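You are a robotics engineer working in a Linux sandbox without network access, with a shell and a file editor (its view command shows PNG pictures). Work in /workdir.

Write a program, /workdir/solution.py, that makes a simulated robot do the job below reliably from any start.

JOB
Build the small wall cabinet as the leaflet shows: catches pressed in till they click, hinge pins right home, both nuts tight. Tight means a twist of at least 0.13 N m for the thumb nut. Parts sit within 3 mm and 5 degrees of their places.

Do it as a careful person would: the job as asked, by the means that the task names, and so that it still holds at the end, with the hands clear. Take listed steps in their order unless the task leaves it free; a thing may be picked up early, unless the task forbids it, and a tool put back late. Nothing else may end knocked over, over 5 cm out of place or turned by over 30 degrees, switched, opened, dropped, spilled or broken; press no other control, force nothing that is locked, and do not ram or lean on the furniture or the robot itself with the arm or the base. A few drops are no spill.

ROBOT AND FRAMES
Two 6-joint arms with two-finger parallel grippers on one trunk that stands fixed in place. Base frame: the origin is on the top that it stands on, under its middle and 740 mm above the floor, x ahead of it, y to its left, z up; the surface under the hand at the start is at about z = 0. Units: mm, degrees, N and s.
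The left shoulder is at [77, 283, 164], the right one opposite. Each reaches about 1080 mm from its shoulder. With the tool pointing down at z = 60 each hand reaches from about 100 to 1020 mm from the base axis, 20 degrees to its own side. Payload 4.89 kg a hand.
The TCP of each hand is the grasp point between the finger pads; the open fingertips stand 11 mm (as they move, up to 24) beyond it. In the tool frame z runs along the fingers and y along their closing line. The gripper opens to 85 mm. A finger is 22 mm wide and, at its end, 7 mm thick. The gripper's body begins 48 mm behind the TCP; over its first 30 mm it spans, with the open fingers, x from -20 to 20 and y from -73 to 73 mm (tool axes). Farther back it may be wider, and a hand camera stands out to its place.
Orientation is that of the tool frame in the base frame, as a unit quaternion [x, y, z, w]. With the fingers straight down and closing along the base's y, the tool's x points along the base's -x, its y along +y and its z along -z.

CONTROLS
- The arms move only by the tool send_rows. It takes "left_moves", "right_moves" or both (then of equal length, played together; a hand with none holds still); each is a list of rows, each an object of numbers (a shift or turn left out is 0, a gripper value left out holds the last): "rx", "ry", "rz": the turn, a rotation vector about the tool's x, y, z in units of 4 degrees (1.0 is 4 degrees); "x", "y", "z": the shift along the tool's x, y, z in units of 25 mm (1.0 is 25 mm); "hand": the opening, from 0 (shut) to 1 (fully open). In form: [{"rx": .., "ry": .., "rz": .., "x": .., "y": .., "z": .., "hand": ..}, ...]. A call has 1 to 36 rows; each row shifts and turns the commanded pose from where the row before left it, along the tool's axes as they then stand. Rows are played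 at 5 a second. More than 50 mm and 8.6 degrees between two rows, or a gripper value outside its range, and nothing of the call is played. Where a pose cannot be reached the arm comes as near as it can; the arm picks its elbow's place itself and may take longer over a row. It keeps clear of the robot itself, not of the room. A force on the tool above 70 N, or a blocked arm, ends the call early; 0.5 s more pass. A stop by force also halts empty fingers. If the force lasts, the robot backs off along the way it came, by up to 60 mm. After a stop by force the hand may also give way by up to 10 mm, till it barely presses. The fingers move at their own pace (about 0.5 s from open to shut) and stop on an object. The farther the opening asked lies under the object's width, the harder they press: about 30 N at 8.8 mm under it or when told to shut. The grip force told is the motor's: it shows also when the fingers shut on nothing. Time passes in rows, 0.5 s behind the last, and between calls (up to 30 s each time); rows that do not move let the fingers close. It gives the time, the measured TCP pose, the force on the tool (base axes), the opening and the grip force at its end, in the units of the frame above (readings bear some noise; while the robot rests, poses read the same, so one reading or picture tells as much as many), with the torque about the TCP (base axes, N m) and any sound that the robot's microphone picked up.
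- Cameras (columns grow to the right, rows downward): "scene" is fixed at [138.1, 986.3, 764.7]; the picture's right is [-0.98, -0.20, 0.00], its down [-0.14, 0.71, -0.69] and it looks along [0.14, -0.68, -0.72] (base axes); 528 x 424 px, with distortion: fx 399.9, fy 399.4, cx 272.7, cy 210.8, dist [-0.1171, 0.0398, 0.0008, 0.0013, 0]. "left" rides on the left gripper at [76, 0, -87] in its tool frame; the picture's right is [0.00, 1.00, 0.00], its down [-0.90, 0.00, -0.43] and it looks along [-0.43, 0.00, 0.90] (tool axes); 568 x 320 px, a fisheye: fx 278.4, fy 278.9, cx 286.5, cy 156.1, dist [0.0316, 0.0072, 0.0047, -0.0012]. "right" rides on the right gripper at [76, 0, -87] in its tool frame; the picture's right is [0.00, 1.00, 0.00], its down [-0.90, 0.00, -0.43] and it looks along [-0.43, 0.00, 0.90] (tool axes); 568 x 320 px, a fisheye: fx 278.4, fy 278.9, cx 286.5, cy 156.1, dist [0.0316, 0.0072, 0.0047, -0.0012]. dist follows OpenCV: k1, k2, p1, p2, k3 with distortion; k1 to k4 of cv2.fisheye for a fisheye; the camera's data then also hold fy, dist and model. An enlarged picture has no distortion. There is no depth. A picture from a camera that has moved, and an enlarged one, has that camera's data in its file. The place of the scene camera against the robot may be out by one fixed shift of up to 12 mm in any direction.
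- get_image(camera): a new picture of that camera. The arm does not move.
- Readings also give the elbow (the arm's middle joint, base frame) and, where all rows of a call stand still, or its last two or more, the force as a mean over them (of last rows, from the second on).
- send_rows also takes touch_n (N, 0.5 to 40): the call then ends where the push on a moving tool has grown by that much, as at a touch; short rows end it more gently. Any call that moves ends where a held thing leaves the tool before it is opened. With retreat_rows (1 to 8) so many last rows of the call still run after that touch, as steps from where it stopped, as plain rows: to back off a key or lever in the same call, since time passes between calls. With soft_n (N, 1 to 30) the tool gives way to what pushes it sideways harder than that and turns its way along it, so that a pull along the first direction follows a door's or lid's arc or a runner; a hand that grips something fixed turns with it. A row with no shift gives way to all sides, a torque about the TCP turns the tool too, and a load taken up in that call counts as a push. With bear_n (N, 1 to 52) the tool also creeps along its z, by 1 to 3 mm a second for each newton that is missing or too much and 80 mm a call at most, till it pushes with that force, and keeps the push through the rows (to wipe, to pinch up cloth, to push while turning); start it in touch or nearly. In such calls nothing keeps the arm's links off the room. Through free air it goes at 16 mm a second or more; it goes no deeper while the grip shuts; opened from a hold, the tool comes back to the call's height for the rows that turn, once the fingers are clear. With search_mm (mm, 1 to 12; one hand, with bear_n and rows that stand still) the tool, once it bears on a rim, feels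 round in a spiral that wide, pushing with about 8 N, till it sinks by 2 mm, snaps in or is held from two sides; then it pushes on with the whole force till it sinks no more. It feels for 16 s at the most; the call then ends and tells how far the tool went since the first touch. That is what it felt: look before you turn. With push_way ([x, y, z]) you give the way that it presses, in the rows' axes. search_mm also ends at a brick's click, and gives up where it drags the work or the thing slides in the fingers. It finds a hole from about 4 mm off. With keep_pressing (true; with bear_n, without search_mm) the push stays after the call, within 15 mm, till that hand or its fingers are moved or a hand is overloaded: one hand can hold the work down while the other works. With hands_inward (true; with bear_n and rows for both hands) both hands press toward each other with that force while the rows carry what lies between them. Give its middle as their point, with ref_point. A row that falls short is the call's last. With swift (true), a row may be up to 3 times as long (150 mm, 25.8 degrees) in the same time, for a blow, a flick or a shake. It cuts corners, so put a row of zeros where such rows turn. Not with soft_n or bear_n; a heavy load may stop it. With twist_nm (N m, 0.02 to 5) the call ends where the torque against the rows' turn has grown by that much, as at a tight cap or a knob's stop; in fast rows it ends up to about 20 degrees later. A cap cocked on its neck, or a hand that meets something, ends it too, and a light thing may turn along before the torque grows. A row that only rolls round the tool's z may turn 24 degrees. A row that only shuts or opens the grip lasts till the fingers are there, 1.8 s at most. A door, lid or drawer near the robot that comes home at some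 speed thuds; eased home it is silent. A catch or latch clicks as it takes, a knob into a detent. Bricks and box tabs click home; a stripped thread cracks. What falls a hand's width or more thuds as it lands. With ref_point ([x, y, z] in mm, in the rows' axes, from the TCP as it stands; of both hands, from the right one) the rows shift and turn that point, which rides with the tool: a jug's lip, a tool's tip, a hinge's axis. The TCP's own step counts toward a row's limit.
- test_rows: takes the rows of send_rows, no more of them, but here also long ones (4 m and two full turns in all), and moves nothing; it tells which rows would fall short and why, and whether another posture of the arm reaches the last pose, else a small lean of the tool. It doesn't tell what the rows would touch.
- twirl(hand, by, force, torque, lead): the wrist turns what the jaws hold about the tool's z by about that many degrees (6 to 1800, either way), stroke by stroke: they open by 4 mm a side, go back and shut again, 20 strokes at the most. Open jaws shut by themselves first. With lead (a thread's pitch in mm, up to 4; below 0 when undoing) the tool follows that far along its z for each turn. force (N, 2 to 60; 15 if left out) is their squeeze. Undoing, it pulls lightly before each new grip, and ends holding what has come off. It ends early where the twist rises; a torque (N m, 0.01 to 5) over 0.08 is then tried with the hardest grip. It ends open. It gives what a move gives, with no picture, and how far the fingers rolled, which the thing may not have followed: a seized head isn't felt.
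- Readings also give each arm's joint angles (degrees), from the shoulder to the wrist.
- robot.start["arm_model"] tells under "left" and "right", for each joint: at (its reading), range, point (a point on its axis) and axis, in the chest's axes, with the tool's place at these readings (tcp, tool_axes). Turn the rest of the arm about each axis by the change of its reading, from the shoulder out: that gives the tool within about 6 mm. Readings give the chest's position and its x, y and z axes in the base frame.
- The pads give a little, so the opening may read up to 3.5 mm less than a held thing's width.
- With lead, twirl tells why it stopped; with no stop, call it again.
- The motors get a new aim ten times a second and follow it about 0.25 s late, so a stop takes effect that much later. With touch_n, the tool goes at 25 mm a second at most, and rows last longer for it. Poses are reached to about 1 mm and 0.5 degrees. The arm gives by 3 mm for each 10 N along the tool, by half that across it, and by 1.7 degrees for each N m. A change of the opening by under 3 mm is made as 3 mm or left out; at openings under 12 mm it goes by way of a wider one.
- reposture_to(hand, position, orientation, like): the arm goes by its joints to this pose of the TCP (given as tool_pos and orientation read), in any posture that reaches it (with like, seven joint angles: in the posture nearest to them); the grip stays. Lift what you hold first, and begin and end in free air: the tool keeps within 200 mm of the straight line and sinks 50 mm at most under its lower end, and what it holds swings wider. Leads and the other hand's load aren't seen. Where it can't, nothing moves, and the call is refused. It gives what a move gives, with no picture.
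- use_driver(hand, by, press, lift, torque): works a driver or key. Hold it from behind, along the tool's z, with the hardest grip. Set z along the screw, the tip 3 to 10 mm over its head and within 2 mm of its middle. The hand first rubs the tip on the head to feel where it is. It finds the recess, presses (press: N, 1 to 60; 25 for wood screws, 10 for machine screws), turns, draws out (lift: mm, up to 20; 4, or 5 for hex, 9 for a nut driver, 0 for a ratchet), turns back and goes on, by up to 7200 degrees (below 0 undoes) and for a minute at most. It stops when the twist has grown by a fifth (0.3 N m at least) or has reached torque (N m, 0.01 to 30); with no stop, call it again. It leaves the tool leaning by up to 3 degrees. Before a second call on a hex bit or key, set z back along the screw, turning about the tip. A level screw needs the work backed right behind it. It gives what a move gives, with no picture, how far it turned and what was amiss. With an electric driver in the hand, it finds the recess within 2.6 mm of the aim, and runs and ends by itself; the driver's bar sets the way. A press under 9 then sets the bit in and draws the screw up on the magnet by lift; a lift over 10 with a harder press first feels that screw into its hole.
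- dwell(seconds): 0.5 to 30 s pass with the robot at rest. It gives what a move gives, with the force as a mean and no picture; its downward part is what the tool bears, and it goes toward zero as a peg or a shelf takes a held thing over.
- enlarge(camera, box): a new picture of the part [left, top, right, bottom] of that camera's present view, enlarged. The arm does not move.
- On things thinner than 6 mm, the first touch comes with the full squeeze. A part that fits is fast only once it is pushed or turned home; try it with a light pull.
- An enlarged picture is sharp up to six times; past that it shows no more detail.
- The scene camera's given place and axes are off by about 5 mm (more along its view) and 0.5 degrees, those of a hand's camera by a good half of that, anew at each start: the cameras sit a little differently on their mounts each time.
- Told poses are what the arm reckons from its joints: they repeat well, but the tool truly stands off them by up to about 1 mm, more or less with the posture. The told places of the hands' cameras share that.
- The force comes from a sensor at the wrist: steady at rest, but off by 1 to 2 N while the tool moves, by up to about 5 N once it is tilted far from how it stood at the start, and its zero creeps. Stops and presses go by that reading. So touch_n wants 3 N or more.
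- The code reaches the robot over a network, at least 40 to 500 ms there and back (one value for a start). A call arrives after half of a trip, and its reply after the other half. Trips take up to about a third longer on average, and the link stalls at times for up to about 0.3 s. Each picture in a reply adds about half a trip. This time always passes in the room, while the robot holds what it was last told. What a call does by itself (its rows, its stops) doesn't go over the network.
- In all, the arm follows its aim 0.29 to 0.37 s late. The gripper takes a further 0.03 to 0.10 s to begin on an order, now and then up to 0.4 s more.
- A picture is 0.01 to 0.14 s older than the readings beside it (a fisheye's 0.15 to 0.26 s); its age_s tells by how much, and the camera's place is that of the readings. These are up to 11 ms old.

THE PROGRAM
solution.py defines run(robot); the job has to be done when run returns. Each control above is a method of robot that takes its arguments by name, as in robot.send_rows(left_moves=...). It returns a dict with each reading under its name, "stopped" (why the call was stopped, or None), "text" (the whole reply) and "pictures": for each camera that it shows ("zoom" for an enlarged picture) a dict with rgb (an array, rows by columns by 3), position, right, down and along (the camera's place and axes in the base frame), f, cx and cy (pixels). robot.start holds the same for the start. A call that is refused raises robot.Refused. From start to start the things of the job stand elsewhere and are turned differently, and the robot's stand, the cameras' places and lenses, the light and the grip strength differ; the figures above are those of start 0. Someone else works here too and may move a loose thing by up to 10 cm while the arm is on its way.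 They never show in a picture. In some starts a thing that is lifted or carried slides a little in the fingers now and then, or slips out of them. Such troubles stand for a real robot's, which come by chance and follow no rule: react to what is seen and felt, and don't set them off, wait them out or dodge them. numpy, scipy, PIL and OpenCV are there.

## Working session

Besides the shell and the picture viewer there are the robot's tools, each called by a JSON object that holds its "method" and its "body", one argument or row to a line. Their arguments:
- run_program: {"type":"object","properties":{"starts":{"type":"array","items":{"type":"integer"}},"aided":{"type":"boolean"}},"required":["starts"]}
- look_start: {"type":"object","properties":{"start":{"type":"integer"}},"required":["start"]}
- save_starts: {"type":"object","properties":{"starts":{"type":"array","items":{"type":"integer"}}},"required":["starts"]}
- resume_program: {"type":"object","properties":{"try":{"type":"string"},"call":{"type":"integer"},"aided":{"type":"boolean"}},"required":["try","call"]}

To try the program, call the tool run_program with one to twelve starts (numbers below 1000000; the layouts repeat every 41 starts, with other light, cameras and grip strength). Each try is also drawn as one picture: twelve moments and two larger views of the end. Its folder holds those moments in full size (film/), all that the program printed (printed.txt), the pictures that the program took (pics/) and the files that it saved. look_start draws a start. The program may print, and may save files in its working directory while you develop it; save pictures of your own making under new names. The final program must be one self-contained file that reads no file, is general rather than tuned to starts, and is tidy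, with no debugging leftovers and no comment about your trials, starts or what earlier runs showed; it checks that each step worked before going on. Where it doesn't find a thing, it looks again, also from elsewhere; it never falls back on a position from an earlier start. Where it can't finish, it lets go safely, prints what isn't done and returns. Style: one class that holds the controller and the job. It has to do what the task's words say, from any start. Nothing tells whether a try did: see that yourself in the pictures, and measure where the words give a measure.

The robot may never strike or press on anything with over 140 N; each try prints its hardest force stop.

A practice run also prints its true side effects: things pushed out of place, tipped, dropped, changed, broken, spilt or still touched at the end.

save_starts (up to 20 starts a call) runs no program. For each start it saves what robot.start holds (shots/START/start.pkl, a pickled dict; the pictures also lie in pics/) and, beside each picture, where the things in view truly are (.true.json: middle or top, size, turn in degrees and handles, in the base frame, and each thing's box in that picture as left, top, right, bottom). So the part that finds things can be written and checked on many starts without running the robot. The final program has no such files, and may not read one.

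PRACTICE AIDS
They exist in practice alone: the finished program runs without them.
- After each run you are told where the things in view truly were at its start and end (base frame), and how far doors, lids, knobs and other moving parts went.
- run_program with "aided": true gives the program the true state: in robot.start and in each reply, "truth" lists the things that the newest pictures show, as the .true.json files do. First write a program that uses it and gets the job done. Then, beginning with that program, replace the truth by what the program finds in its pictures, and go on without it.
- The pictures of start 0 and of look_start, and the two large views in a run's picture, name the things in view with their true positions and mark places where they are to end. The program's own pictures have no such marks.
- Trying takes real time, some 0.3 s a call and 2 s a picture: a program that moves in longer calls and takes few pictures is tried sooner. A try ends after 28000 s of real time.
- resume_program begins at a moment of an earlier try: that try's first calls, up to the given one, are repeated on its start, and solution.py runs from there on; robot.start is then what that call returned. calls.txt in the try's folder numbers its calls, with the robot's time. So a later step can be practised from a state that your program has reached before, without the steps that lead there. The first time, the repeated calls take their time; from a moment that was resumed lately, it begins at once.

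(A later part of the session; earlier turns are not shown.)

```bash
cd /workdir && cat src/40_find.py src/45_drop.py
```

```text
    # ------------------------------------------------------------------ finding things

    def add(self, name, pose):
        thing = SimpleNamespace(name=name, pose=pose, seat=None, in_hand=None, width=None, sought=False, views=[],
                                source=None)
        self.things.append(thing)
        return thing

    def forget(self, *things):
        self.things = [other for other in self.things if not any(other is thing for thing in things)]

    def loose(self, *names):
        return [thing for thing in self.things if thing.name in names and thing.seat is None]

    def fitted(self, name):
        return [thing for thing in self.things if thing.name == name and thing.seat is not None]

    def missing(self, name):
        """How many things of a kind have not been found."""
        return KINDS[name].count - sum(part_of(thing.name) == part_of(name) for thing in self.things)

    def set_cabinet(self, pose):
        self.cabinet.pose = pose
        for thing in self.things:
            if thing.seat is not None:
                thing.pose = pose @ thing.seat

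    @staticmethod
    def covers(thing, points, margin):
        outline, places = corners(thing.name, margin), at(inv(thing.pose), points)
        return ((places > outline.min(0)) & (places < outline.max(0)))[..., :2].all(-1)

    def taken_up(self, name, pose, but=None):
        """Whether another known thing is at this place."""
        carriers = ("strip", "rack") if KINDS[name].boxes[0][1][0] > 50 else ("strip",)
        return any(self.covers(thing, pose[:3, 3], 14.0 if thing.name == name and not is_small(name) else 4.0)
                   for thing in self.things if thing is not but and thing.name not in carriers)

    def spot(self, picture, name, pose, radius, turns=None, count=40):
        """The places (score, pose) round a pose where a picture shows a thing of this kind, best first."""
        sort = KINDS[name]
        turns = np.arange(0, max(sort.turn, 1), sort.step) if turns is None else turns
        scale = min(sort.scale, max(radius / 30, sort.scale / 2))
        found = self.scan(picture, sort.shade, sort.outline, pose, radius, turns, scale, count)
        return [(score, T) for score, T in found if score > sort.least
                and (not sort.looks or sort.looks(lambda points: self.colours(picture, at(T, points))))]

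    def heights(self, name, pose):
        """The heights at which a thing may rest at a place."""
        heights = KINDS[name].heights
        for carrier in self.loose("strip" if name in SMALL_PARTS + ("pin",) else "rack" if name == "rail" else None):
            return [max(heights) if self.covers(carrier, pose[:3, 3], 3.0) else min(heights)]
        return heights

    def along_sight(self, picture, name, pose, height):
        """A pose moved along the line of sight to rest at a height. Out of its cradle a pin lies aslant."""
        sight = pose[:3, 3] - self.camera(picture)[:3, 3]
        tilt = 4.45 if name == "pin" and abs(height - KINDS[name].heights[0]) > 2 else 0
        return frame(pose[:3, 3] + sight * (height - pose[2, 3]) / sight[2], yaw_of(pose)) @ spin((0, tilt, 0))

    def pick_out(self, name, pictures):
        """Adds the missing things of a kind where the pictures show them best and agree."""
        sort, found = KINDS[name], []
        for i, picture in enumerate(pictures if self.missing(name) else ()):
            middle = frame((*at(picture["tool"], (-20, 0, 0))[:2], sort.heights[0]))
            for score, T in self.spot(picture, name, middle, 330):
                score -= 0.12 * sum(other == name and norm(place - T[:2, 3]) < 20 for other, place in self.mistaken)
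                if name in SMALL_PARTS:
                    score -= 0.4 * max(0.8 - self.openness(picture, T[:3, 3]), 0)
                if score > sort.least and 0 < T[0, 3] < 640 and norm(self.clutter[:, :2] - T[:2, 3]).min() > 12:
                    found += [(score - 0.005 * k, i, self.along_sight(picture, name, T, height))
                              for k, height in enumerate(self.heights(name, T))]
        if not found:
            return
        scores, sources, poses = (np.array(column) for column in zip(*found))
        backing = (scores - sort.least) * np.exp(-(cdist(poses[:, :3, 3], poses[:, :3, 3]) / 12) ** 2)
        merits = scores + 0.25 * sum((backing * (sources == i)).max(1) * (sources != i) for i in set(sources))
        for k in np.argsort(-merits):
            if self.missing(name) and not self.taken_up(name, poses[k]):
                picture = pictures[sources[k]]
                pose = self.hinge_side(picture, name, poses[k]) if name in ("cabinet", "door") else poses[k]
                self.add(name, pose).source = picture

    def hinge_side(self, picture, name, pose):
        """The pose or its half turn, whichever has the knuckles where the picture shows them."""
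        outline = knuckle_outline(*(([(98, 112), (136, 150)], HINGE_Z) if name == "cabinet" else ([(113, 135)], 0.5)))
        pose, _ = self.fit([(picture, lightness, KINDS[name].outline)], pose, (5, 5, 5, 0, 0, 2), (4, 2, 1))
        return max((pose @ S for S in HALF_TURN),
                   key=lambda T: self.scan(picture, lightness, outline, T, 4, (0,), 1.0)[0][0])

    def shows_table(self, picture, points):
        """Which of the points a picture shows at all, and which of them with the bare table behind."""
        if "hues" not in picture:
            rgb = cv2.GaussianBlur(picture["rgb"], (0, 0), 1.5)
            hues = rgb / (rgb.sum(-1, keepdims=True) + 1)
            free = hues[picture["free"] > 0]
            green = free @ (-0.75, 1, -0.25)
            picture["hues"] = hues - np.median(free[green >= np.percentile(green, 75)], 0)
        shown = self.in_sight(picture, at(inv(self.camera(picture)), points))
        return shown, shown & (norm(self.colours(dict(picture, rgb=picture["hues"]), points)) < 0.035)

    def openness(self, picture, place):
        """The share of bare table or strip round a place."""
        around = self.ring(place * (1, 1, 0.5), 23, 24)
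        shown, bare = self.shows_table(picture, around)
        for strip in self.loose("strip"):
            bare |= self.covers(strip, around, 8.0)
        return bare[shown].sum() / max(shown.sum(), 8)

    def map_table(self, pictures):
        """Notes the bare places on the table, and tall things that are not part of the job."""
        def against_table(points):
            return np.any([self.shows_table(picture, points) for picture in pictures], 0)

        points = np.array([(x, y, 0.0) for x in range(130, 560, 25) for y in range(-400, 420, 25)])
        around = self.ring((0, 0, 0), 22, 8)
        self.bare_places = points[np.all([against_table(points + offset)[1] for offset in around], 0)]
        xs, ys = np.meshgrid(np.arange(100, 640, 8.0), np.arange(-760, -150, 8.0))
        points = np.c_[xs.ravel(), ys.ravel(), np.full(xs.size, 65.0)]
        seen, bare = against_table(points)
        strange = seen & ~bare
        for thing in self.things:
            strange &= ~self.covers(thing, points, 25.0)
        strange = cv2.morphologyEx(strange.reshape(xs.shape).astype(np.uint8), cv2.MORPH_OPEN, np.ones((4, 4)))
        columns = points[strange.ravel() > 0]
        self.clutter = np.vstack([(0, 0, -1000, 0), *(np.c_[columns[:, :2], np.full((len(columns), 2), (z, 5))]
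                                                      for z in (25, 45, 62, 80))])

    def add_fixtures(self, pictures):
        """The leaflet behind the cabinet, the rack under the boards and the strip under the pins."""
        if self.missing("leaflet"):
            far_side = at(self.cabinet.pose, corners("cabinet"))[:, 0].max()
            behind = frame((far_side + 30, self.cabinet.pose[1, 3], 0))
            found = [entry for picture in pictures for entry in self.spot(picture, "leaflet", behind, 140, (-2, 0, 2))
                     if 0 < entry[1][0, 3] - far_side < 130]
            _, pose = max(found, key=score_of, default=(0, shift(-15) @ behind))
            self.wall = max(self.wall, self.add("leaflet", pose).pose[0, 3] + 185)
        divider, rails = self.loose("divider"), self.loose("rail")
        if divider and rails:
            self.forget(*self.loose("rack"))
            side = np.sign(at(inv(divider[0].pose), rails[0].pose[:3, 3])[1])
            self.add("rack", divider[0].pose @ shift(0, side * 106, -35))
        pins = [thing.pose[:3, 3] for thing in self.loose("pin")]
        if len(pins) == 2 and abs(norm(pins[1] - pins[0]) - 322) < 25:
            self.forget(*self.loose("strip"))
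            along = pins[1] - pins[0]
            self.add("strip", frame((*np.mean(pins, 0)[:2], 0), np.degrees(np.arctan2(along[1], along[0]))))

    def take_stock(self, pictures):
        """Notes where the parts that are not fitted yet lie."""
        self.forget(*[thing for thing in self.loose(*(SMALL_PARTS if self.calibrated else PARTS)) if not thing.views])
        self.clutter = self.clutter[:1]
        self.pick_out("cabinet", pictures)
        if self.missing("cabinet"):
            return
        self.cabinet, = self.loose("cabinet")
        for name in LARGE_PARTS:
            self.add_fixtures(pictures)
            self.pick_out(name, pictures)
        self.add_fixtures(pictures)
        self.map_table(pictures)
        for name in SMALL_PARTS:
            self.pick_out(name, pictures)

    def survey(self):
        """Looks over the table, and from more places if something is missing. Gives the pictures."""
        pictures, aside = [], shift(*((0, 0), (-30, 50), (30, -50))[self.surveys % 3])
        self.surveys += 1
        for views in VIEWS:
            for hand, place, yaw in views:
                if self.go(hand, aside @ frame(place, yaw) @ DOWN, opening=85):
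                    sight = at(self.pose(hand) @ MOUNT, [(-198, -270, 300), (198, 126, 300)])
                    pictures.append(self.shoot(hand, sight))
            self.take_stock(pictures)
            if len(self.mistaken) < 2 and not any(self.missing(name) for name in PARTS):
                break
        self.note("stock", [(t.name, *t.pose[:2, 3].round().tolist(), round(yaw_of(t.pose))) for t in self.things if t.seat is None])
        if self.cabinet is None:
            raise RuntimeError("the cabinet was not found")
        return pictures

    def refine(self, picture, name, pose):
        """Fits a thing that rests on a level surface to a picture."""
        sort = KINDS[name]
        return self.fit([(picture, sort.shade, sort.fine or sort.outline)], pose,
                        (3, 3, 0.3 + 2 * sort.pitch, 0, sort.pitch, 5 * bool(sort.turn)), (2, 1, 0.5, 0.3))

    def examine(self, hand, thing, radius=14.0):
        """Measures a thing from where the hand is; False if it is not within the radius of its known place."""
        sort = KINDS[thing.name]
        picture = self.shoot(hand, at(thing.pose, corners(thing.name, radius + 6)), radius < 30)
        if thing.views:
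            return self.examine_dropped(self.dim_door(picture, thing.name), thing)
        turns = np.arange(-3 * sort.step, 3.1 * sort.step, sort.step / 2) if sort.turn else (0,)
        if sort.turn and (sort.step > 15 or radius > 30):
            turns = np.arange(0, sort.turn, min(sort.step, 10))
        found = []
        for height in self.heights(thing.name, thing.pose):
            guess = self.along_sight(picture, thing.name, thing.pose, height)
            spots = [T for _, T in self.spot(picture, thing.name, guess, radius, turns, 5)
                     if not self.taken_up(thing.name, T, thing)]
            found += [self.refine(picture, thing.name, T) for T in spots[:1]]
        self.note(thing.name, "examine", [(round(norm((T - thing.pose)[:2, 3]), 1), round(share, 2), T[:3, 3].round(1), round(yaw_of(T), 1), round(57.3 * T[2, 0], 1)) for T, share in found])
        if found:
            thing.pose = max(found, key=lambda fit: fit[1] - 0.04 * norm((fit[0] - thing.pose)[:2, 3]))[0]
        return bool(found)

    def find_cabinet(self, picture, radius=12.0):
        """Measures the cabinet in a picture; False if it is not within the radius of its known place."""
        shut = self.fitted("door")
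        outline, offset = (panelled_outline, shut[0].seat) if shut else (cabinet_outline, np.eye(4))
        span = 5.0 if radius < 30 else 30.0
        gauged = picture["hand"] in self.calibrated
        score, pose = max((self.scan(picture, lightness, outline, shift(z=z) @ self.cabinet.pose @ offset, radius,
                                     np.arange(-span, span + 0.1), 1.5 if radius < 30 else 2.5)[0]
                           for z in ((0,) if gauged else (0, -8, 8))), key=score_of)
        pose, share = self.fit([(picture, lightness, outline)], pose, (4, 4, 0.5 if gauged else 10, 0.05, 0.05, 2),
                               (2.5, 1.2, 0.6, 0.4))
        if not gauged:
            pose[2, 3] = offset[2, 3]
        if shut:
            pose, _ = self.fit([(picture, lightness, face_outline)], pose, (0.3, 0.3, 0.3, 0, 0, 0.1), (1.0, 0.6, 0.4))
        pose = pose @ inv(offset)
        self.note("cabinet", round(score, 2), round(share, 2), pose[:3, 3].round(2), round(yaw_of(pose), 2))
        if share < 0.7 or score < 0.36:
            return False
        self.set_cabinet(frame(pose[:3, 3], yaw_of(pose)))
        return True

    def glance(self, hand):
        """Measures the cabinet from where the hand is."""
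        picture = self.shoot(hand, at(self.cabinet.pose, corners("cabinet", 8))[1::2])
        return self.find_cabinet(picture)

    def sight_hinge(self, hand, side):
        """Measures the cabinet by the corner where a pin goes in; False if that is not near its known place."""
        middle, corner = shift(side * 124, HINGE_Y, HINGE_Z), corner_outline(side)
        pose = self.cabinet.pose @ middle
        picture = self.shoot(hand, at(pose, [(side * x, y, 0) for x in (-45, 85) for y in (-35, 90)]), True)
        score, pose = self.scan(picture, lightness, lambda eye: np.vstack([corner, barrel_outline(eye)]), pose, 18,
                                np.arange(-6, 6.1), 1.0)[0]
        pose, share = self.fit([(picture, lightness, lambda eye: corner)], pose, (2, 2, 0, 0, 0, 1), (1.5, 0.8, 0.4))
        pose, _ = self.fit([(picture, lightness, barrel_ends)], pose, (1, 0, 0, 0, 0, 0), (1.5, 0.8, 0.4))
        self.note("  hinge", round(score, 2), round(share, 2), (inv(self.cabinet.pose @ middle) @ pose)[:2, 3].round(2), round(yaw_of(pose), 2))
        if score > 0.45 and share > 0.7:
            self.set_cabinet(pose @ inv(middle))
        return score > 0.45 and share > 0.7

    def over_cabinet(self, hand, height, opening=None):
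        """Takes the hand over the cabinet, the camera looking across it."""
        centre = self.cabinet.pose[:3, 3]
        yaw = (yaw_of(self.cabinet.pose) + 45) % 90 - 45
        towards = unit(np.array([60.0, 420.0 * SIDE[hand], 0.0]) - centre)
        return any(self.go(hand, frame(centre + nearer * towards, yaw) @ shift(-25, 0, height) @ DOWN, opening=opening)
                   for nearer in (0, 40, 80, 130))

    def look_for_cabinet(self, hand):
        for height, radius in ((250, 130), (340, 160)):
            if self.over_cabinet(hand, height):
                picture = self.shoot(hand, at(self.cabinet.pose, corners("cabinet", height / 5)))
                if self.find_cabinet(picture) or self.find_cabinet(picture, radius):
                    return picture
        raise RuntimeError("the cabinet was not found")

    def calibrate(self, hand):
        """Finds how the camera sits on the hand: its tilt from the cabinet's rim, its place from the fingers."""
        self.mount[hand] = MOUNT
        high = self.look_for_cabinet(hand)
        rim, share = self.fit([(high, lightness, cabinet_outline)], self.cabinet.pose, (5, 5, 5, 1, 1, 1),
                              (2, 1, 0.5, 0.5))
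        if share > 0.8:
            turn = spin(high["tool"][:3, :3].T @ np.degrees(np.cross(rim[:3, 2], UP)))
            self.mount[hand] = shift(*MOUNT[:3, 3]) @ turn @ shift(*-MOUNT[:3, 3]) @ MOUNT
        views = []
        for opening in (24.0, 70.0):
            self.over_cabinet(hand, 150, opening)
            half, tip = self.width(hand) / 2 + 14, fingertip(self.width(hand))
            tips = [(11, y, z) for y in (-half, half) for z in (tip + 12, tip - 20)]
            picture = self.shoot(hand, at(self.pose(hand), tips))
            picture["tool"] = np.eye(4)
            views.append((picture, lightness, lambda eye, width=picture["width"]: finger_outline(width)))
        roughly = [self.fit(views[:1], shift(z=z), (6, 6, 0, 0, 0, 0), (7, 3, 1), hidden=False)[0] for z in (0, -7, 7)]
        fits = [self.fit(views, T, (4, 4, 4, 0, 0, 0.5), (3, 1.5, 0.6, 0.3), hidden=False) for T in roughly]
        fingers, share = max(fits, key=share_of)
        if share < 0.35:
            raise RuntimeError("the " + hand + " camera does not show its fingers")
        self.mount[hand] = inv(fingers) @ self.mount[hand]
        self.note("mount", hand, round(share, 2), (self.mount[hand] - MOUNT)[:3, 3].round(2), turn_between(MOUNT, self.mount[hand]).round(2))
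        self.calibrated.add(hand)
        self.find_cabinet(high)
        for thing in self.loose(*PARTS):
            if thing.source["hand"] == hand:
                seen = self.camera(thing.source) @ inv(thing.source["tool"] @ MOUNT) @ thing.pose
                thing.pose = self.along_sight(thing.source, thing.name, seen, thing.pose[2, 3])
        self.add_fixtures(())

    # ------------------------------------------------------------------ finding what has dropped

    def dim_door(self, picture, name):
        """A picture with the fitted door darkened, but for what is greyer than its wood, so that steel stands out."""
        if KINDS[name].shade is not lightness or not self.fitted("door"):
            return picture
        camera, door = self.camera(picture), self.fitted("door")[0]
        drop = camera[2, 3] - RIM - DOOR_THICK
        pixels = np.dstack(np.indices(picture["free"].shape)[::-1]) - picture["centre"]
        rays = np.dstack([pixels, np.full(pixels.shape[:2], picture["f"])]) @ camera[:3, :3].T
        on_door = self.covers(door, camera[:3, 3] + rays * drop / np.maximum(-rays[..., 2:], 1), 0.0)
        warmth = (3 * goldness(cv2.GaussianBlur(picture["rgb"], (0, 0), 1.0))).clip(0, 255)
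        wood = cv2.medianBlur(np.uint8(warmth), 2 * int(min(22 * picture["f"] / drop, 100)) + 1) + 0.5
        gain = np.where(on_door, 0.3 + 0.7 * np.clip((0.97 - warmth / wood) / 0.35, 0, 1), 1)
        return {**{key: picture[key] for key in ("f", "centre", "hand", "tool", "free")},
                "rgb": np.float32(picture["rgb"] * gain[..., None])}

    def agreement(self, pictures, name, pose, blur=1.2):
        """How well the pictures agree on a thing at a pose. It may be hidden in all but two."""
        supports = sorted([self.support(picture, name, pose, blur) for picture in pictures] + [0.2] * 3, reverse=True)
        return np.dot(supports[:3], (0.35, 0.5, 0.15))

    def look_alikes(self, picture, name, pose):
        """Poses, higher or lower and tilted, in which a thing would look much the same in a picture."""
        eye, half = self.camera(picture)[:3, 3], corners(name)[:, 0].max()
        ends = at(pose, [(-half, 0, 0), (half, 0, 0)])
        for rise, tilt in product(range(-48, 49, 6), (0, 0.1, -0.1, 0.22, -0.22, 0.38, -0.38) if half > 30 else (0,)):
            heights = ends[:, 2:] + rise + [[-tilt * half], [tilt * half]]
            if heights.min() > -3:
                a, b = eye + (ends - eye) * (heights - eye[2]) / (ends[:, 2:] - eye[2])
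                turn = spin(np.degrees(np.cross(pose[:3, 0], unit(b - a))))
                yield shift(*(a + b) / 2) @ turn @ shift(*-pose[:3, 3]) @ pose

    def fit_freely(self, pictures, name, pose, reaches):
        """Fits a thing at any height, and a long one at any tilt, to several pictures."""
        sort, (length, width, height) = KINDS[name], corners(name).max(0)
        spread = (4, 4, 4, 4 * (max(width, height) > 15), 4 * (length > 30), 4 * bool(sort.turn))
        return self.fit([(picture, sort.shade, sort.outline) for picture in pictures], pose, spread, reaches)[0]

    def sightings(self, picture, name):
        """Where one picture seems to show a thing, on the table or up on the cabinet: (score, pose)."""
        sort, middle = KINDS[name], at(picture["tool"], (-20, 0, 0))[:2]
        reach = 0.7 * self.camera(picture)[2, 3]
        levels = [8] + [top for thing in self.things if thing.name in ("cabinet", "door")
                        for top in [thing.pose[2, 3] + (DOOR_THICK if thing.name == "door" else RIM)]
                        if self.covers(thing, np.r_[middle, 0], 120)]
        for level, slant in product(levels, sort.slants):
            pose = frame((*middle, level + min(sort.heights) - 5)) @ spin((slant, 0, 0))
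            yield from self.spot(picture, name, pose, reach, count=12 // len(sort.slants) + 2)

    def ground(self, point):
        """The height of the known surface under a point."""
        column = np.linspace((*point[:2], 0, 0), (*point, 0), 200)
        return column[self.distances(column, self.loose("leaflet", *filter(is_small, KINDS))) < 0, 2].max(initial=0.0)

    def rest(self, picture, name, pose):
        """The pose nearest to this one in which a thing lies flat on a known surface, and how far off that is."""
        sort = KINDS[name]
        heights = [min(sort.heights) + self.ground(place) for place in self.ring(pose[:3, 3], 4, 4) if is_small(name)]
        rests = [self.along_sight(picture, name, pose, height) for height in (*sort.heights, *heights)]
        misses = [np.abs(at(T, corners(name)) - at(pose, corners(name)))[:, 2].max() for T in rests]
        return rests[np.argmin(misses)], min(misses)

    def is_room_for(self, name, pose):
        """Whether a thing can be at a pose, for all that is known to be there."""
        inside = balls_at(pose, filling(name) * (1, 1, 1, 0))
        return np.median(self.distances(inside, self.loose("rack", "strip"))) > (8 if name in BOARDS else 2) \
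            and at(pose, corners(name))[:, 2].min() > -6 \
            and all(norm((pose - other.pose)[:2, 3]) > 13 for other in self.loose(*lies_of(name)))

    def candidates(self, name, pictures):
        """The poses (merit, name, pose, best pictures) that the best sightings of a thing come to."""
        sightings = [(score, picture, T) for picture in pictures for score, T in self.sightings(picture, name)]
        tried = []
        for _, picture, T in sorted(sightings, key=score_of, reverse=True):
            if len(tried) < 16 and not any(other is picture and norm((T - U)[:2, 3]) < 7 for other, U in tried):
                tried.append((picture, T))
                near = [view for view in pictures if norm((view["tool"] - T)[:2, 3]) < 0.8 * view["tool"][2, 3] + 60]
                T = max(self.look_alikes(picture, name, T), key=lambda U: self.agreement(near, name, U, 2.5))
                views = sorted(near, key=lambda other: -self.support(other, name, T, 2.5))[:3]
                T = self.fit_freely(views, name, T, (8, 5, 3, 1.5, 1) if corners(name).max() > 30 else (2, 1))
                doubts = sum(other == name and norm(place - T[:2, 3]) < 12 for other, place in self.mistaken)
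                aloft = corners(name).max() < 30 and self.rest(picture, name, T)[1] > 6
                yield (self.agreement(near, name, T) - 0.15 * doubts - 0.25 * aloft, name, T,
                       [view for view in views if self.support(view, name, T) > 0.35])

    def find_dropped(self, part, pictures):
        """Adds the missing things of a part, in whatever lie and at whatever height the pictures agree on."""
        pictures = [self.dim_door(picture, part) for picture in pictures]
        found = [entry for name in lies_of(part) if self.missing(part) for entry in self.candidates(name, pictures)]
        self.note("dropped?", *["%s %.2f %s %d" % (n, m, T[:3, 3].round(), yaw_of(T)) for m, n, T, _ in sorted(found, key=score_of, reverse=True) if self.is_room_for(n, T)][:6])
        for merit, name, pose, views in sorted(found, key=score_of, reverse=True):
            if merit > 0.55 and self.missing(name) and self.is_room_for(name, pose):
                rest, miss = self.rest(views[0], name, pose)
                pose = rest if miss < 3 else pose
                self.add(name, self.hinge_side(views[0], name, pose) if name == "door" else pose).views = views

    def lies_seen(self, picture, name, pose):
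        """The lies (score, name, pose) in which a close picture shows a small part that rests near a pose."""
        ground = pose[2, 3] - min(KINDS[name].heights)
        for lie in lies_of(name) if is_small(name) and name != "pin" else ():
            guess = self.along_sight(picture, lie, pose, ground + min(KINDS[lie].heights))
            turns = np.arange(-20, 21, 10) if lie == name and KINDS[lie].turn else None
            yield from ((score, lie, T) for score, T in self.spot(picture, lie, guess, 7, turns, 1))

    def examine_dropped(self, picture, thing):
        """Measures a dropped thing in a close picture and in those that it was found in; False if it is not there."""
        thing.pose = self.fit_freely([picture, *thing.views], thing.name, thing.pose, (3, 1.5, 1, 0.6))
        rest, miss = self.rest(picture, thing.name, thing.pose)
        score = 0
        if miss < 3:
            lies = self.lies_seen(picture, thing.name, rest)
            score, thing.name, rest = max(lies, key=score_of, default=(0, thing.name, rest))
            thing.pose, _ = self.refine(picture, thing.name, rest)
        self.note(thing.name, "examine freely", round(self.support(picture, thing.name, thing.pose), 2), thing.pose[:3, 3].round(1), round(yaw_of(thing.pose)), round(miss, 1))
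        return score > 0.62 or self.support(picture, thing.name, thing.pose) > (0.5 if is_small(thing.name) else 0.4)

    def search(self, name, place):
        """Looks from several sides for a part that has dropped or vanished at a place."""
        pictures, last = [], None
        for height, radius in ((230, 80), (320, 170)):
            for point in (place * (1, 1, 0), *self.ring(place * (1, 1, 0), radius, 4)):
                views = [frame(point + UP * height, yaw) @ shift(-10) @ DOWN for yaw in (0, 60, -60)]
                ways = [(self.ease(hand, view, 85, None, 0), hand, view) for hand in HANDS for view in views
                        if self.held[hand] is None]
                for merit, hand, view in sorted(ways, key=lambda way: -way[0] - 60 * (way[1] == last))[:3]:
                    if merit > 0 and self.go(hand, view, opening=85):
                        pictures.append(self.shoot(hand, self.ring(point, 0.85 * height)))
                        last = hand
                        break
            self.find_dropped(name, pictures)
            if not self.missing(name):
                return

    def locate(self, name):
        """Searches for a part where it was lost, and all over the table if none of its kind is known."""
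        if self.missing(name) and part_of(name) in self.lost:
            self.search(name, self.lost[part_of(name)])
        if not self.loose(*lies_of(name)):
            self.find_dropped(name, self.survey())
        if not self.loose(*lies_of(name)):
            self.mistaken = []
            raise RuntimeError("no " + part_of(name) + " was found")
```

```bash
cd /workdir && cat src/50_handle.py
```

```text
    # ------------------------------------------------------------------ taking and placing

    def ease(self, hand, T, width, thing, lift):
        """How well the hand can work at T on a thing, coming from `lift` behind; below 0 where it cannot."""
        behind = T @ shift(z=-lift)
        arms = [self.joints(hand, pose) for pose in (T, behind)]
        if None in arms:
            return -np.inf
        balls = np.vstack([balls_at(T, self.gripper_balls(width)), self.links(hand, T, 20)])
        room = self.clearance(balls, [thing]) + 1
        if room < 0 or (balls[:, 2] - balls[:, 3]).min() < -0.5:
            return -np.inf
        robot = -np.inf
        for heading in PARKING:
            other = self.parked(OTHER[hand], heading)
            least = min(self.robot_gap(hand, pose, width, other) for pose in (T, behind))
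            if -8 < least < 20:
                least = min(least, self.robot_gap(hand, T @ shift(z=-0.25 * lift), width, other))
            robot = max(robot, least)
            if robot > 35:
                break
        if robot < -8:
            return -np.inf
        sight = beads(at(behind, MOUNT[:3, 3]), at(T, (0, 0, 10)), 4, 30)
        tried = sum(np.exp(-norm((T - H)[:3, 3]) / 30 - norm(turn_between(T, H @ S)) / 30) * weight
                    for other, H in self.hindered if other == hand for S, weight in zip(HALF_TURN, (1, 0.4)))
        merit = (295 + 2 * min(room, 12) + 4 * min(robot, 10) + min(robot, 35) + min(arms[0][0][2], 60) / 3
                 - 25 * (self.clearance(sight, [thing]) < 0) - 130 * (self.gap(sight, LEDGE) < 8)
                 + 3 * min(self.gap(balls, self.clutter), self.gap(balls, LEDGE), 10) - 80 * tried
                 - np.degrees(np.arccos(min(-T[2, 2], 1))) - max(abs(arms[0][0][5]) - 60, 0) / 12)
        return max(merit, 1)

    def plans(self, thing, places, grasps):
        """The ways (merit, hand, grasp, width, turn) of taking a thing to one of the places, best first."""
        plans, lift = [], 50 + np.ptp(corners(thing.name)[:, 2])
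        for hand in HANDS:
            for rank, (grasp, width) in enumerate(grasps):
                with self.imagine(thing, thing.pose, hand, inv(grasp)):
                    picks = [(self.ease(hand, thing.pose @ S @ grasp, width + SLACK, thing, 100), S)
                             for S in KINDS[thing.name].alike]
                    there = max(self.ease(hand, place @ grasp, width + 6, thing, lift) for place in places) \
                        if max(here for here, _ in picks) > 0 else -np.inf
                plans += [(here + there - rank, hand, grasp, width, S) for here, S in picks if here + there > 0]
        return sorted(plans, key=score_of, reverse=True)

    def settle(self, hand, goal, back=(0, 0, 4), turns=True):
        """Aims the tool closely at a pose. Each move ends a little off at random, so the misses are averaged."""
        reply = self.move(hand, goal, step=15, touch_n=8, rest=3)
        if reply["stopped"] or "out of reach" in reply["text"]:
            self.hindered.append((hand, goal @ shift(z=20)))
            self.back_off(hand, 60)
            raise RuntimeError("the hand met something")
        for count in range(1, 7):
            T = self.pose(hand)
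            turn = turn_between(T, goal) * turns
            askew = abs(turn[2]) > 0.15 or norm(turn) > 0.4
            end = shift(*(goal - T)[:3, 3] / count) @ T @ spin(turn * askew)
            if self.move(hand, shift(*back) @ end @ spin(UP * 1.2 * askew), end, rest=3)["stopped"]:
                raise RuntimeError("the hand met something")
            if count > 1 and not askew:
                return

    def true_up(self, hand, goal):
        """Lifts the tool a little and lowers it again till it stands just at a pose along its own x."""
        for count in range(1, 10):
            miss = (inv(self.pose(hand)) @ goal)[0, 3]
            self.note("  true", round(miss, 2))
            if abs(miss) < 0.22:
                return
            end = self.pose(hand) @ shift(miss / count, 0, 0.9 * (-1) ** count)
            self.move(hand, shift(z=2.5) @ end, end, step=1.3, rest=2)

    def back_off(self, hand, distance):
        """Draws the tool back. Where the robot's own body bars that, it steps aside first."""
        if "would meet" not in self.move(hand, self.pose(hand) @ shift(z=-distance), step=30, rest=2)["text"]:
            return
        T = self.pose(hand)
        ways = [[shift(*aside * share) @ T for share in (0.33, 0.66, 1)] + [shift(*aside) @ T @ shift(z=-distance)]
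                for radius in (12, 30) for aside in self.ring((0, 0, 0), radius, 8)]
        for way in sorted(ways, key=lambda way: -sum(self.robot_gap(hand, P) for P in way[1:])):
            if all(self.clearance(self.arm_balls(hand, P)) > 1 for P in way) and IN_REACH in self.verdict(hand, way):
                self.move(hand, *way, step=15, rest=2)
                return

    def lose(self, thing, pose):
        self.forget(thing)
        self.lost[part_of(thing.name)] = pose[:3, 3]

    def doubt(self, *things):
        """Forgets things, and trusts their places less when it looks for them anew."""
        self.mistaken += [(thing.name, thing.pose[:2, 3]) for thing in things]
        self.forget(*things)

    def check_load(self, hand):
        thing = self.held[hand]
        if thing is not None and self.width(hand) < thing.width - 4:
            self.held[hand] = None
            self.lose(thing, self.pose(hand) @ thing.in_hand)
            self.note("LOST", thing.name, self.pose(hand)[:3, 3])
            self.back_off(hand, np.clip(170 - self.pose(hand)[2, 3], 1, 90))
            raise RuntimeError("the " + thing.name + " slipped out of the fingers")

    def confirm(self, hand, thing):
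        """Measures a thing from close by, and looks round for it if it is not there."""
        if self.examine(hand, thing):
            return
        self.hindered.append((hand, self.pose(hand) @ shift(z=100)))
        if thing.views:
            self.doubt(thing)
        elif thing.sought or not (self.go(hand, shift(z=110) @ self.pose(hand)) and self.examine(hand, thing, 120)):
            self.doubt(thing)
            self.lose(thing, thing.pose)
        thing.sought = True
        raise RuntimeError("the " + thing.name + " was not where it had been seen")

    def close_on(self, hand, goal, width, way):
        """Comes the last of the way to a grasp and shuts the fingers; True if they hold something of that width."""
        self.settle(hand, goal @ shift(z=-way))
        end = self.pose(hand) @ shift(z=way)
        for _ in range(2):
            self.move(hand, end, touch_n=6, step=5, rest=2)
            if at(inv(goal), self.pose(hand)[:3, 3])[2] > -3:
                self.grip(hand, 0)
                break
        self.note("  grip", self.width(hand), self.force(hand), at(inv(goal), self.pose(hand)[:3, 3]).round(2))
        return width - 2.3 < self.width(hand) < width + 1.5

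    def take(self, hand, thing, grasp, width, turn):
        """Measures a thing from behind its grasp, grips it and lifts it."""
        name, planned = thing.name, thing.pose @ turn @ grasp
        self.confirm(hand, thing)
        goal = thing.pose @ turn @ grasp
        if thing.name != name or norm(turn_between(planned, goal)) > 45 \
                or norm((goal - planned)[:3, 3]) > 2 and self.ease(hand, goal, width + SLACK, thing, 100) < 0:
            raise RuntimeError("the " + thing.name + " has to be taken in another way")
        tips = at(goal, [(x, y, fingertip(width)) for x in (-11, 11) for y in (-width / 2, width / 2)])
        goal = shift(z=max(0.8 - tips[:, 2].min(), 0)) @ goal
        if not self.close_on(hand, goal, width, 28):
            self.grip(hand, width + SLACK)
            self.back_off(hand, 80)
            self.confirm(hand, thing)
            self.hindered.append((hand, goal))
            raise RuntimeError("the grip missed the " + thing.name)
        error = inv(self.pose(hand)) @ thing.pose @ turn @ grasp
        swivel = spin((0, turn_between(np.eye(4), error)[1], 0))
        thing.in_hand = shift(error[0, 3], 0, error[2, 3]) @ swivel @ inv(grasp)
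        thing.width, thing.sought, self.held[hand] = min(width, self.width(hand) + 1), False, thing
        if thing.name in BOARDS and not thing.views:
            self.slots[thing.name] = thing.pose
        for heading in self.parkings(hand, [self.pose(hand) @ shift(z=-z) for z in (60, 104)])[:1]:
            if self.robot_gap(hand, self.pose(hand) @ shift(z=-104)) < 12:
                self.park(OTHER[hand], heading)
        self.slide(hand, UP * 14, step=5)
        self.back_off(hand, 90)

    def pick(self, thing, plans):
        """Takes a thing by the first plan that the arm can follow; gives the hand, or None."""
        tried = []
        for _, hand, grasp, width, turn in plans:
            T = thing.pose @ turn @ grasp
            if len(tried) < 24 and not any(h == hand and np.allclose(T, H, atol=0.4) for h, H in tried):
                tried.append((hand, T))
                if self.go(hand, T @ shift(z=-100), [T], opening=width + SLACK):
                    self.note("pick", thing.name, hand, round(_), "lean", round(np.degrees(np.arccos(min(-T[2, 2], 1)))), "at", grasp[:3, 3].round())
                    self.take(hand, thing, grasp, width, turn)
                    return hand
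                self.hindered.append((hand, T))
        return None

    def carry(self, hand, places, offset, **options):
        """Takes the held thing to `offset` beside the handiest of the places; gives its number, or None."""
        thing = self.held[hand]
        poses = [place @ inv(thing.in_hand) for place in places]
        merits = [self.ease(hand, T, thing.width + 6, thing, 60) for T in poses]
        for i in np.argsort(merits)[::-1][:12]:
            if self.go(hand, shift(*offset) @ poses[i], [poses[i]], **options):
                return i
        return None

    def aim(self, hand, seat):
        """The tool's pose that has the held thing on a seat of the cabinet."""
        return self.cabinet.pose @ seat @ inv(self.held[hand].in_hand)

    def lower(self, hand, goal, force=5.0, beyond=2.0, step=5.0):
        """Goes down to a pose till it is felt; gives how far short of it the tool ended."""
        self.slide(hand, UP * (goal[2, 3] - beyond - self.pose(hand)[2, 3]), touch_n=force, step=step, rest=1)
        return self.pose(hand)[2, 3] - goal[2, 3]

    def feel_in(self, hand, force=8.0, reach=3.5, **options):
        return self.send(hand, [{}] * 2, bear_n=force, search_mm=reach, **options)

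    def sway(self, hand, radius):
        """Rubs the held part round on what it rests on, so that it can drop into a gap close by."""
        start, steps = self.pose(hand), np.arange(1, 31)
        sizes = radius * np.sqrt(np.sin(np.pi * steps / 30).clip(0))
        poses = [shift(size * np.cos(0.63 * i), size * np.sin(0.63 * i)) @ start @ spin(UP * 0.2 * size * np.sin(i))
                 for i, size in zip(steps, sizes)]
        self.move(hand, *poses, rest=3)

    def release(self, hand, seat=None, wider=9.0, back=80.0):
        thing, self.held[hand] = self.held[hand], None
        thing.seat = seat
        thing.pose = self.pose(hand) @ thing.in_hand if seat is None else self.cabinet.pose @ seat
        self.grip(hand, thing.width + wider)
        self.back_off(hand, back)

    def put_down(self, hand, places, turn=np.eye(4)):
        """Sets the held thing down on one of the places, where its axes are then reckoned with a turn."""
        thing = self.held[hand]
        chosen = self.carry(hand, places, UP * 55)
        if chosen is None:
            raise RuntimeError("no way to put the " + thing.name + " down")
        goal = places[chosen] @ inv(thing.in_hand)
        self.settle(hand, shift(z=32) @ goal)
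        for force in (3.5, 5, 7):
            if self.lower(hand, goal, force, 1.0, 2.5) < 2.5:
                break
        self.note("  down", round(self.pose(hand)[2, 3] - goal[2, 3], 2))
        self.release(hand)
        thing.pose, thing.views = frame((*thing.pose[:2, 3], places[chosen][2, 3]), yaw_of(thing.pose @ turn)), []

    def set_aside(self, hand):
        """Lays a small thing on the table, or a large one back where it was."""
        thing = self.held[hand]
        sort = KINDS[thing.name]
        spots = [frame(spot + UP * min(sort.heights), yaw) for spot in self.free_spots(thing)[:3]
                 for yaw in range(0, 360, 45)]
        self.put_down(hand, spots if spots and is_small(thing.name) else [thing.pose @ S for S in sort.alike])

    def free_spots(self, thing):
        """Bare places on the table, roomy and central ones first."""
        points = self.bare_places
        rooms = [min(self.clearance(np.array([(x, y, z, 0) for z in (8, 60)]), [thing]),
                     norm(self.clutter[:, :2] - (x, y)).min(), 70) for x, y, _ in points]
        spots = []
        for i in np.argsort(0.12 * norm(points - (240, 0, 0)) - rooms):
            if rooms[i] > 25 and all(norm(points[i] - spot) > 55 for spot in spots):
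                spots.append(points[i])
        return spots[:12]

    def halfway_places(self, thing, places):
        """For each free spot, the poses there from which one hand can take a thing to the places."""
        sort = KINDS[thing.name]
        for spot in self.free_spots(thing):
            options = []
            for yaw in range(0, 360, 30) if sort.turn else (0,):
                pose = frame(spot + UP * min(sort.heights), yaw)
                balls = balls_at(pose, filling(thing.name))
                if min(self.clearance(balls, [thing]), self.gap(balls, self.clutter), self.gap(balls, MAST)) > 12:
                    with self.imagine(thing, pose):
                        options += [(plan[0], pose) for plan in self.plans(thing, places, sort.grasps)[:1]]
            options.sort(key=score_of, reverse=True)
            yield [pose @ S for merit, pose in options[:6] if merit > options[0][0] - 60
                   for S in (sort.rolls if sort.turn else sort.alike[::3])]

    def shift_nearer(self, thing, places):
        """Moves a thing to a free spot from where one hand can take it to the places. False if no hand can."""
        sort, spots = KINDS[thing.name], self.halfway_places(thing, places)
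        for count in (2, 4, 6):
            rests = [pose for poses in islice(spots, count) for pose in poses]
            hand = rests and self.pick(thing, self.plans(thing, rests, sort.grasps + list(sort.makeshift)))
            if hand:
                self.put_down(hand, rests)
                return True
        return False

    @contextmanager
    def imagine(self, thing, pose, hand=None, in_hand=None):
        """Has a thing at a pose, or in a hand, for the time of planning."""
        truth = thing.pose, thing.in_hand, self.held
        thing.pose, thing.in_hand = pose, in_hand
        self.held = {h: thing if h == hand else self.held[h] for h in HANDS}
        yield
        thing.pose, thing.in_hand, self.held = truth

    def holder(self, name):
        return next((hand for hand in HANDS if self.held[hand] is not None and self.held[hand].name == name), None)

    def turn_over(self, name):
        """Gives a small part a quarter turn into this lie, with a leaning grip."""
        before = KINDS[name].before
        grasp, width = KINDS[before].grasps[0]
        tips = at(inv(LIE) @ grasp, [(x, 0, fingertip(width)) for x in (-11, 11)])
        height = max(min(KINDS[name].heights), 1 - tips[:, 2].min())
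        places = [frame(spot + height * UP, yaw) @ inv(LIE) for spot in self.free_spots(None)[:4]
                  for yaw in range(0, 360, 45)]
        hand = self.fetch(before, places)
        thing = self.held[hand]
        self.put_down(hand, places, LIE)
        thing.name = name

    def meetings(self, giver):
        """Where the hands can meet (board's pose, other hand's grasp) to pass a board on, best first."""
        board, taker, meetings = self.held[giver], OTHER[giver], []
        grasps = [S @ grasp for grasp, _ in KINDS[board.name].grasps[:5] for S in HALF_TURN]
        self.held[giver] = None
        for y, yaw, roll in product((0, 120, -120), range(0, 360, 30), (45, -45)):
            pose = frame((340, y, 280), yaw) @ spin((roll, 0, 0))
            giving = pose @ inv(board.in_hand)
            for grasp in grasps if giving[2, 2] < -0.2 else ():
                taking = pose @ grasp
                room = min(self.robot_gap(giver, giving, other=taking), self.robot_gap(taker, taking, 45, giving))
                meetings.append((min(room, 12) - abs(grasp[0, 3]) / 6 - abs(y) / 100, pose, grasp))
        self.held[giver] = board
        return [meeting[1:] for meeting in sorted(meetings, key=score_of, reverse=True) if meeting[0] > -25]

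    def sight_board(self, taker, giver):
        """The pose of a board that may have swivelled in the giver's fingers, as the other hand sees it."""
        board = self.held[giver]
        pivot = shift(inv(board.in_hand)[0, 3])
        pose = self.pose(giver) @ board.in_hand @ pivot
        view = (self.shoot(taker, at(pose @ inv(pivot), corners(board.name, 25))), yellowness,
                placed_at(inv(pivot), KINDS[board.name].outline))
        seen, share = max((self.fit([view], pose @ spin(UP * turn), (2, 2, 0, 0, 0, 3), hidden=False)
                           for turn in (0, 4, -4, 8, -8, 12, -12)), key=share_of)
        self.note("  handed", round(share, 2), (inv(pose) @ seen)[:3, 3].round(2), turn_between(pose, seen).round(1))
        return (seen if share > 0.5 else pose) @ inv(pivot)

    def hand_over(self, giver):
        """Passes a board that is held across its width to the other hand, which takes it by its top."""
        board, taker = self.held[giver], OTHER[giver]
        for pose, grasp in self.meetings(giver)[:10]:
            if self.go(giver, pose @ inv(board.in_hand), **SLOWLY) \
                    and not self.travel(taker, pose @ grasp @ shift(z=-100), [pose @ grasp], opening=45):
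                if self.close_on(taker, self.sight_board(taker, giver) @ grasp, 6.0, 32):
                    board.in_hand, board.width, self.held = inv(grasp), 6.0, {giver: None, taker: board}
                    self.grip(giver, 85)
                    self.back_off(giver, 90)
                    return
                self.grip(taker, 45)
                self.back_off(taker, 100)
        raise RuntimeError("the " + part_of(board.name) + " could not be passed to the other hand")

    def right_board(self, name, places):
        """Gets a fallen board into a hand by its top: at once if it leans, else by way of the other hand."""
        board, = self.loose(KINDS[name].before)[:1]
        sort, slot = KINDS[board.name], self.slots.get(name, board.pose)
        if self.holder(board.name) or not self.pick(board, self.plans(board, [*places, slot], sort.grasps)):
            aloft = [frame((340, 0, 280), yaw) @ shift(*-board.pose[:3, 3]) @ board.pose for yaw in range(0, 360, 90)]
            giver = self.holder(board.name) or self.pick(board, self.plans(board, aloft, across(board)))
            if not giver:
                self.doubt(board)
                raise RuntimeError("no hand can take the " + board.name)
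            self.hand_over(giver)
        board.name, board.pose = name, slot

    def fetch(self, name, places):
        """Gets a thing of this kind into a hand that can bring it to one of the places; gives that hand.

        What has dropped goes first, since it may be in the way.
        """
        if not self.holder(name):
            self.locate(name)
            awry = self.loose(*lies_before(name))
            if awry and (not self.loose(name) or any(thing.views for thing in awry)):
                self.right_board(name, places) if name in BOARDS else self.turn_over(name)
        if self.holder(name):
            return self.holder(name)
        for relays_left in (2, 1, 0):
            choices = [(self.plans(thing, places, KINDS[name].grasps), thing) for thing in self.loose(name)]
            choices.sort(key=lambda choice: (not choice[1].views, -choice[0][0][0] if choice[0] else 0))
            for plans, thing in choices:
                hand = self.pick(thing, plans)
                if hand:
                    return hand
                if relays_left and thing.views and self.shift_nearer(thing, places):
                    break
            else:
                if not (relays_left and any(self.shift_nearer(thing, places) for thing in self.loose(name))):
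                    break
        self.doubt(*self.loose(name))
        raise RuntimeError("no hand can bring the " + name)

    def bring(self, name, seat, offset, glance=None):
        """Fetches a part to `offset` (cabinet's axes) beside its seat and measures the cabinet from there.

        Gives the hand and the seat, turned as the part is.
        """
        seats = [seat @ S @ R for S in KINDS[name].alike for R in KINDS[name].rolls]
        hand = self.fetch(name, [self.cabinet.pose @ T for T in seats])
        for _ in range(2):
            chosen = self.carry(hand, [self.cabinet.pose @ T for T in seats], self.cabinet.pose[:3, :3] @ offset)
            if chosen is None:
                self.hindered += [(hand, self.aim(hand, T)) for T in seats[:2]]
                self.set_aside(hand)
                raise RuntimeError("no way to the cabinet with the " + name)
            if (glance or self.glance)(hand):
                self.measure_held(hand)
                return hand, seats[chosen]
            self.look_for_cabinet(hand)
        raise RuntimeError("the cabinet could not be measured")

    def measure_held(self, hand):
        """Follows a thing that has slid in the fingers."""
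        thing = self.held[hand]
        sort = KINDS[thing.name]
        if sort.gripped is None:
            return
        points = at(thing.in_hand, corners(thing.name, 5))
        points[:, 0] = np.maximum(points[:, 0], -18)
        picture = self.shoot(hand, at(self.pose(hand), points))
        centre = shift(z=fingertip(thing.width) - 8)

        def outline(eye):
            edges = placed_at(inv(centre) @ thing.in_hand, sort.gripped)(eye)
            x, y = edges[:, 0], np.abs(edges[:, 1])
            return edges[(x > 13) | (x > -13) & (y < 4.5) & (thing.width > 11)]

        spread = (2, 0.5, 4, 0, 2, 0.5) if sort.turn else (0, 0.5, 4, 0, 0, 0)
        fits = [self.fit([(picture, sort.shade, outline)], picture["tool"] @ centre @ shift(z=slid), spread,
                         (2.5, 1.2, 0.7, 0.4), hidden=False) for slid in (0, 4, 8)]
        pose, share = max(fits, key=lambda fit: fit[1] - 0.02 * norm((fit[0] - picture["tool"] @ centre)[:3, 3]))
        change = inv(picture["tool"] @ centre) @ pose
        self.note("  held", thing.name, round(share, 2), change[:3, 3].round(1), turn_between(np.eye(4), change)[1:].round(1))
        if share > 0.75 and (norm(change[:3, 3]) > 2 or norm(turn_between(np.eye(4), change)) > 2):
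            change[1, 3] = 0
            thing.in_hand = centre @ change @ inv(centre) @ thing.in_hand

    def measure_door(self, hand):
        """The door swivels, sags and slides on the stud that it is held by. Gives its pose."""
        door, self.held[hand] = self.held[hand], None
        picture = self.shoot(hand, at(self.pose(hand), [(x, y, 26) for x in (-40, 190) for y in (-170, 170)]))
        self.held[hand] = door
        stud = shift(*at(inv(door.in_hand), (0, 0, 18)))
        known = picture["tool"] @ door.in_hand @ stud
        views = [(picture, lightness, placed_at(inv(stud), face_outline)),
                 (picture, lightness, placed_at(inv(stud) @ shift(-stud[0, 3], STUDS[0][1]), stud_outline))]
        fits = []
        for slid in (0, 5, 10):
            _, pose = self.scan(picture, lightness, placed_at(inv(stud), door_outline), known @ shift(z=-slid), 0.1,
                                np.arange(-20, 20.1), 1.5)[0]
            fits.append(self.fit(views, pose, (0.3, 0.3, 0.5, 0.6, 0.6, 2), (3, 1.5, 0.7, 0.4)))
            if fits[-1][1] > 0.85:
                break
        pose, share = max(fits, key=share_of)
        change = inv(known) @ pose
        self.note("  held door", round(share, 2), change[:3, 3].round(2), turn_between(np.eye(4), change).round(2))
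        if share < 0.65:
            raise RuntimeError("the door could not be measured in the hand")
        change[:2, 3] = 0
        door.in_hand = door.in_hand @ stud @ change @ inv(stud)
        return self.pose(hand) @ door.in_hand
```

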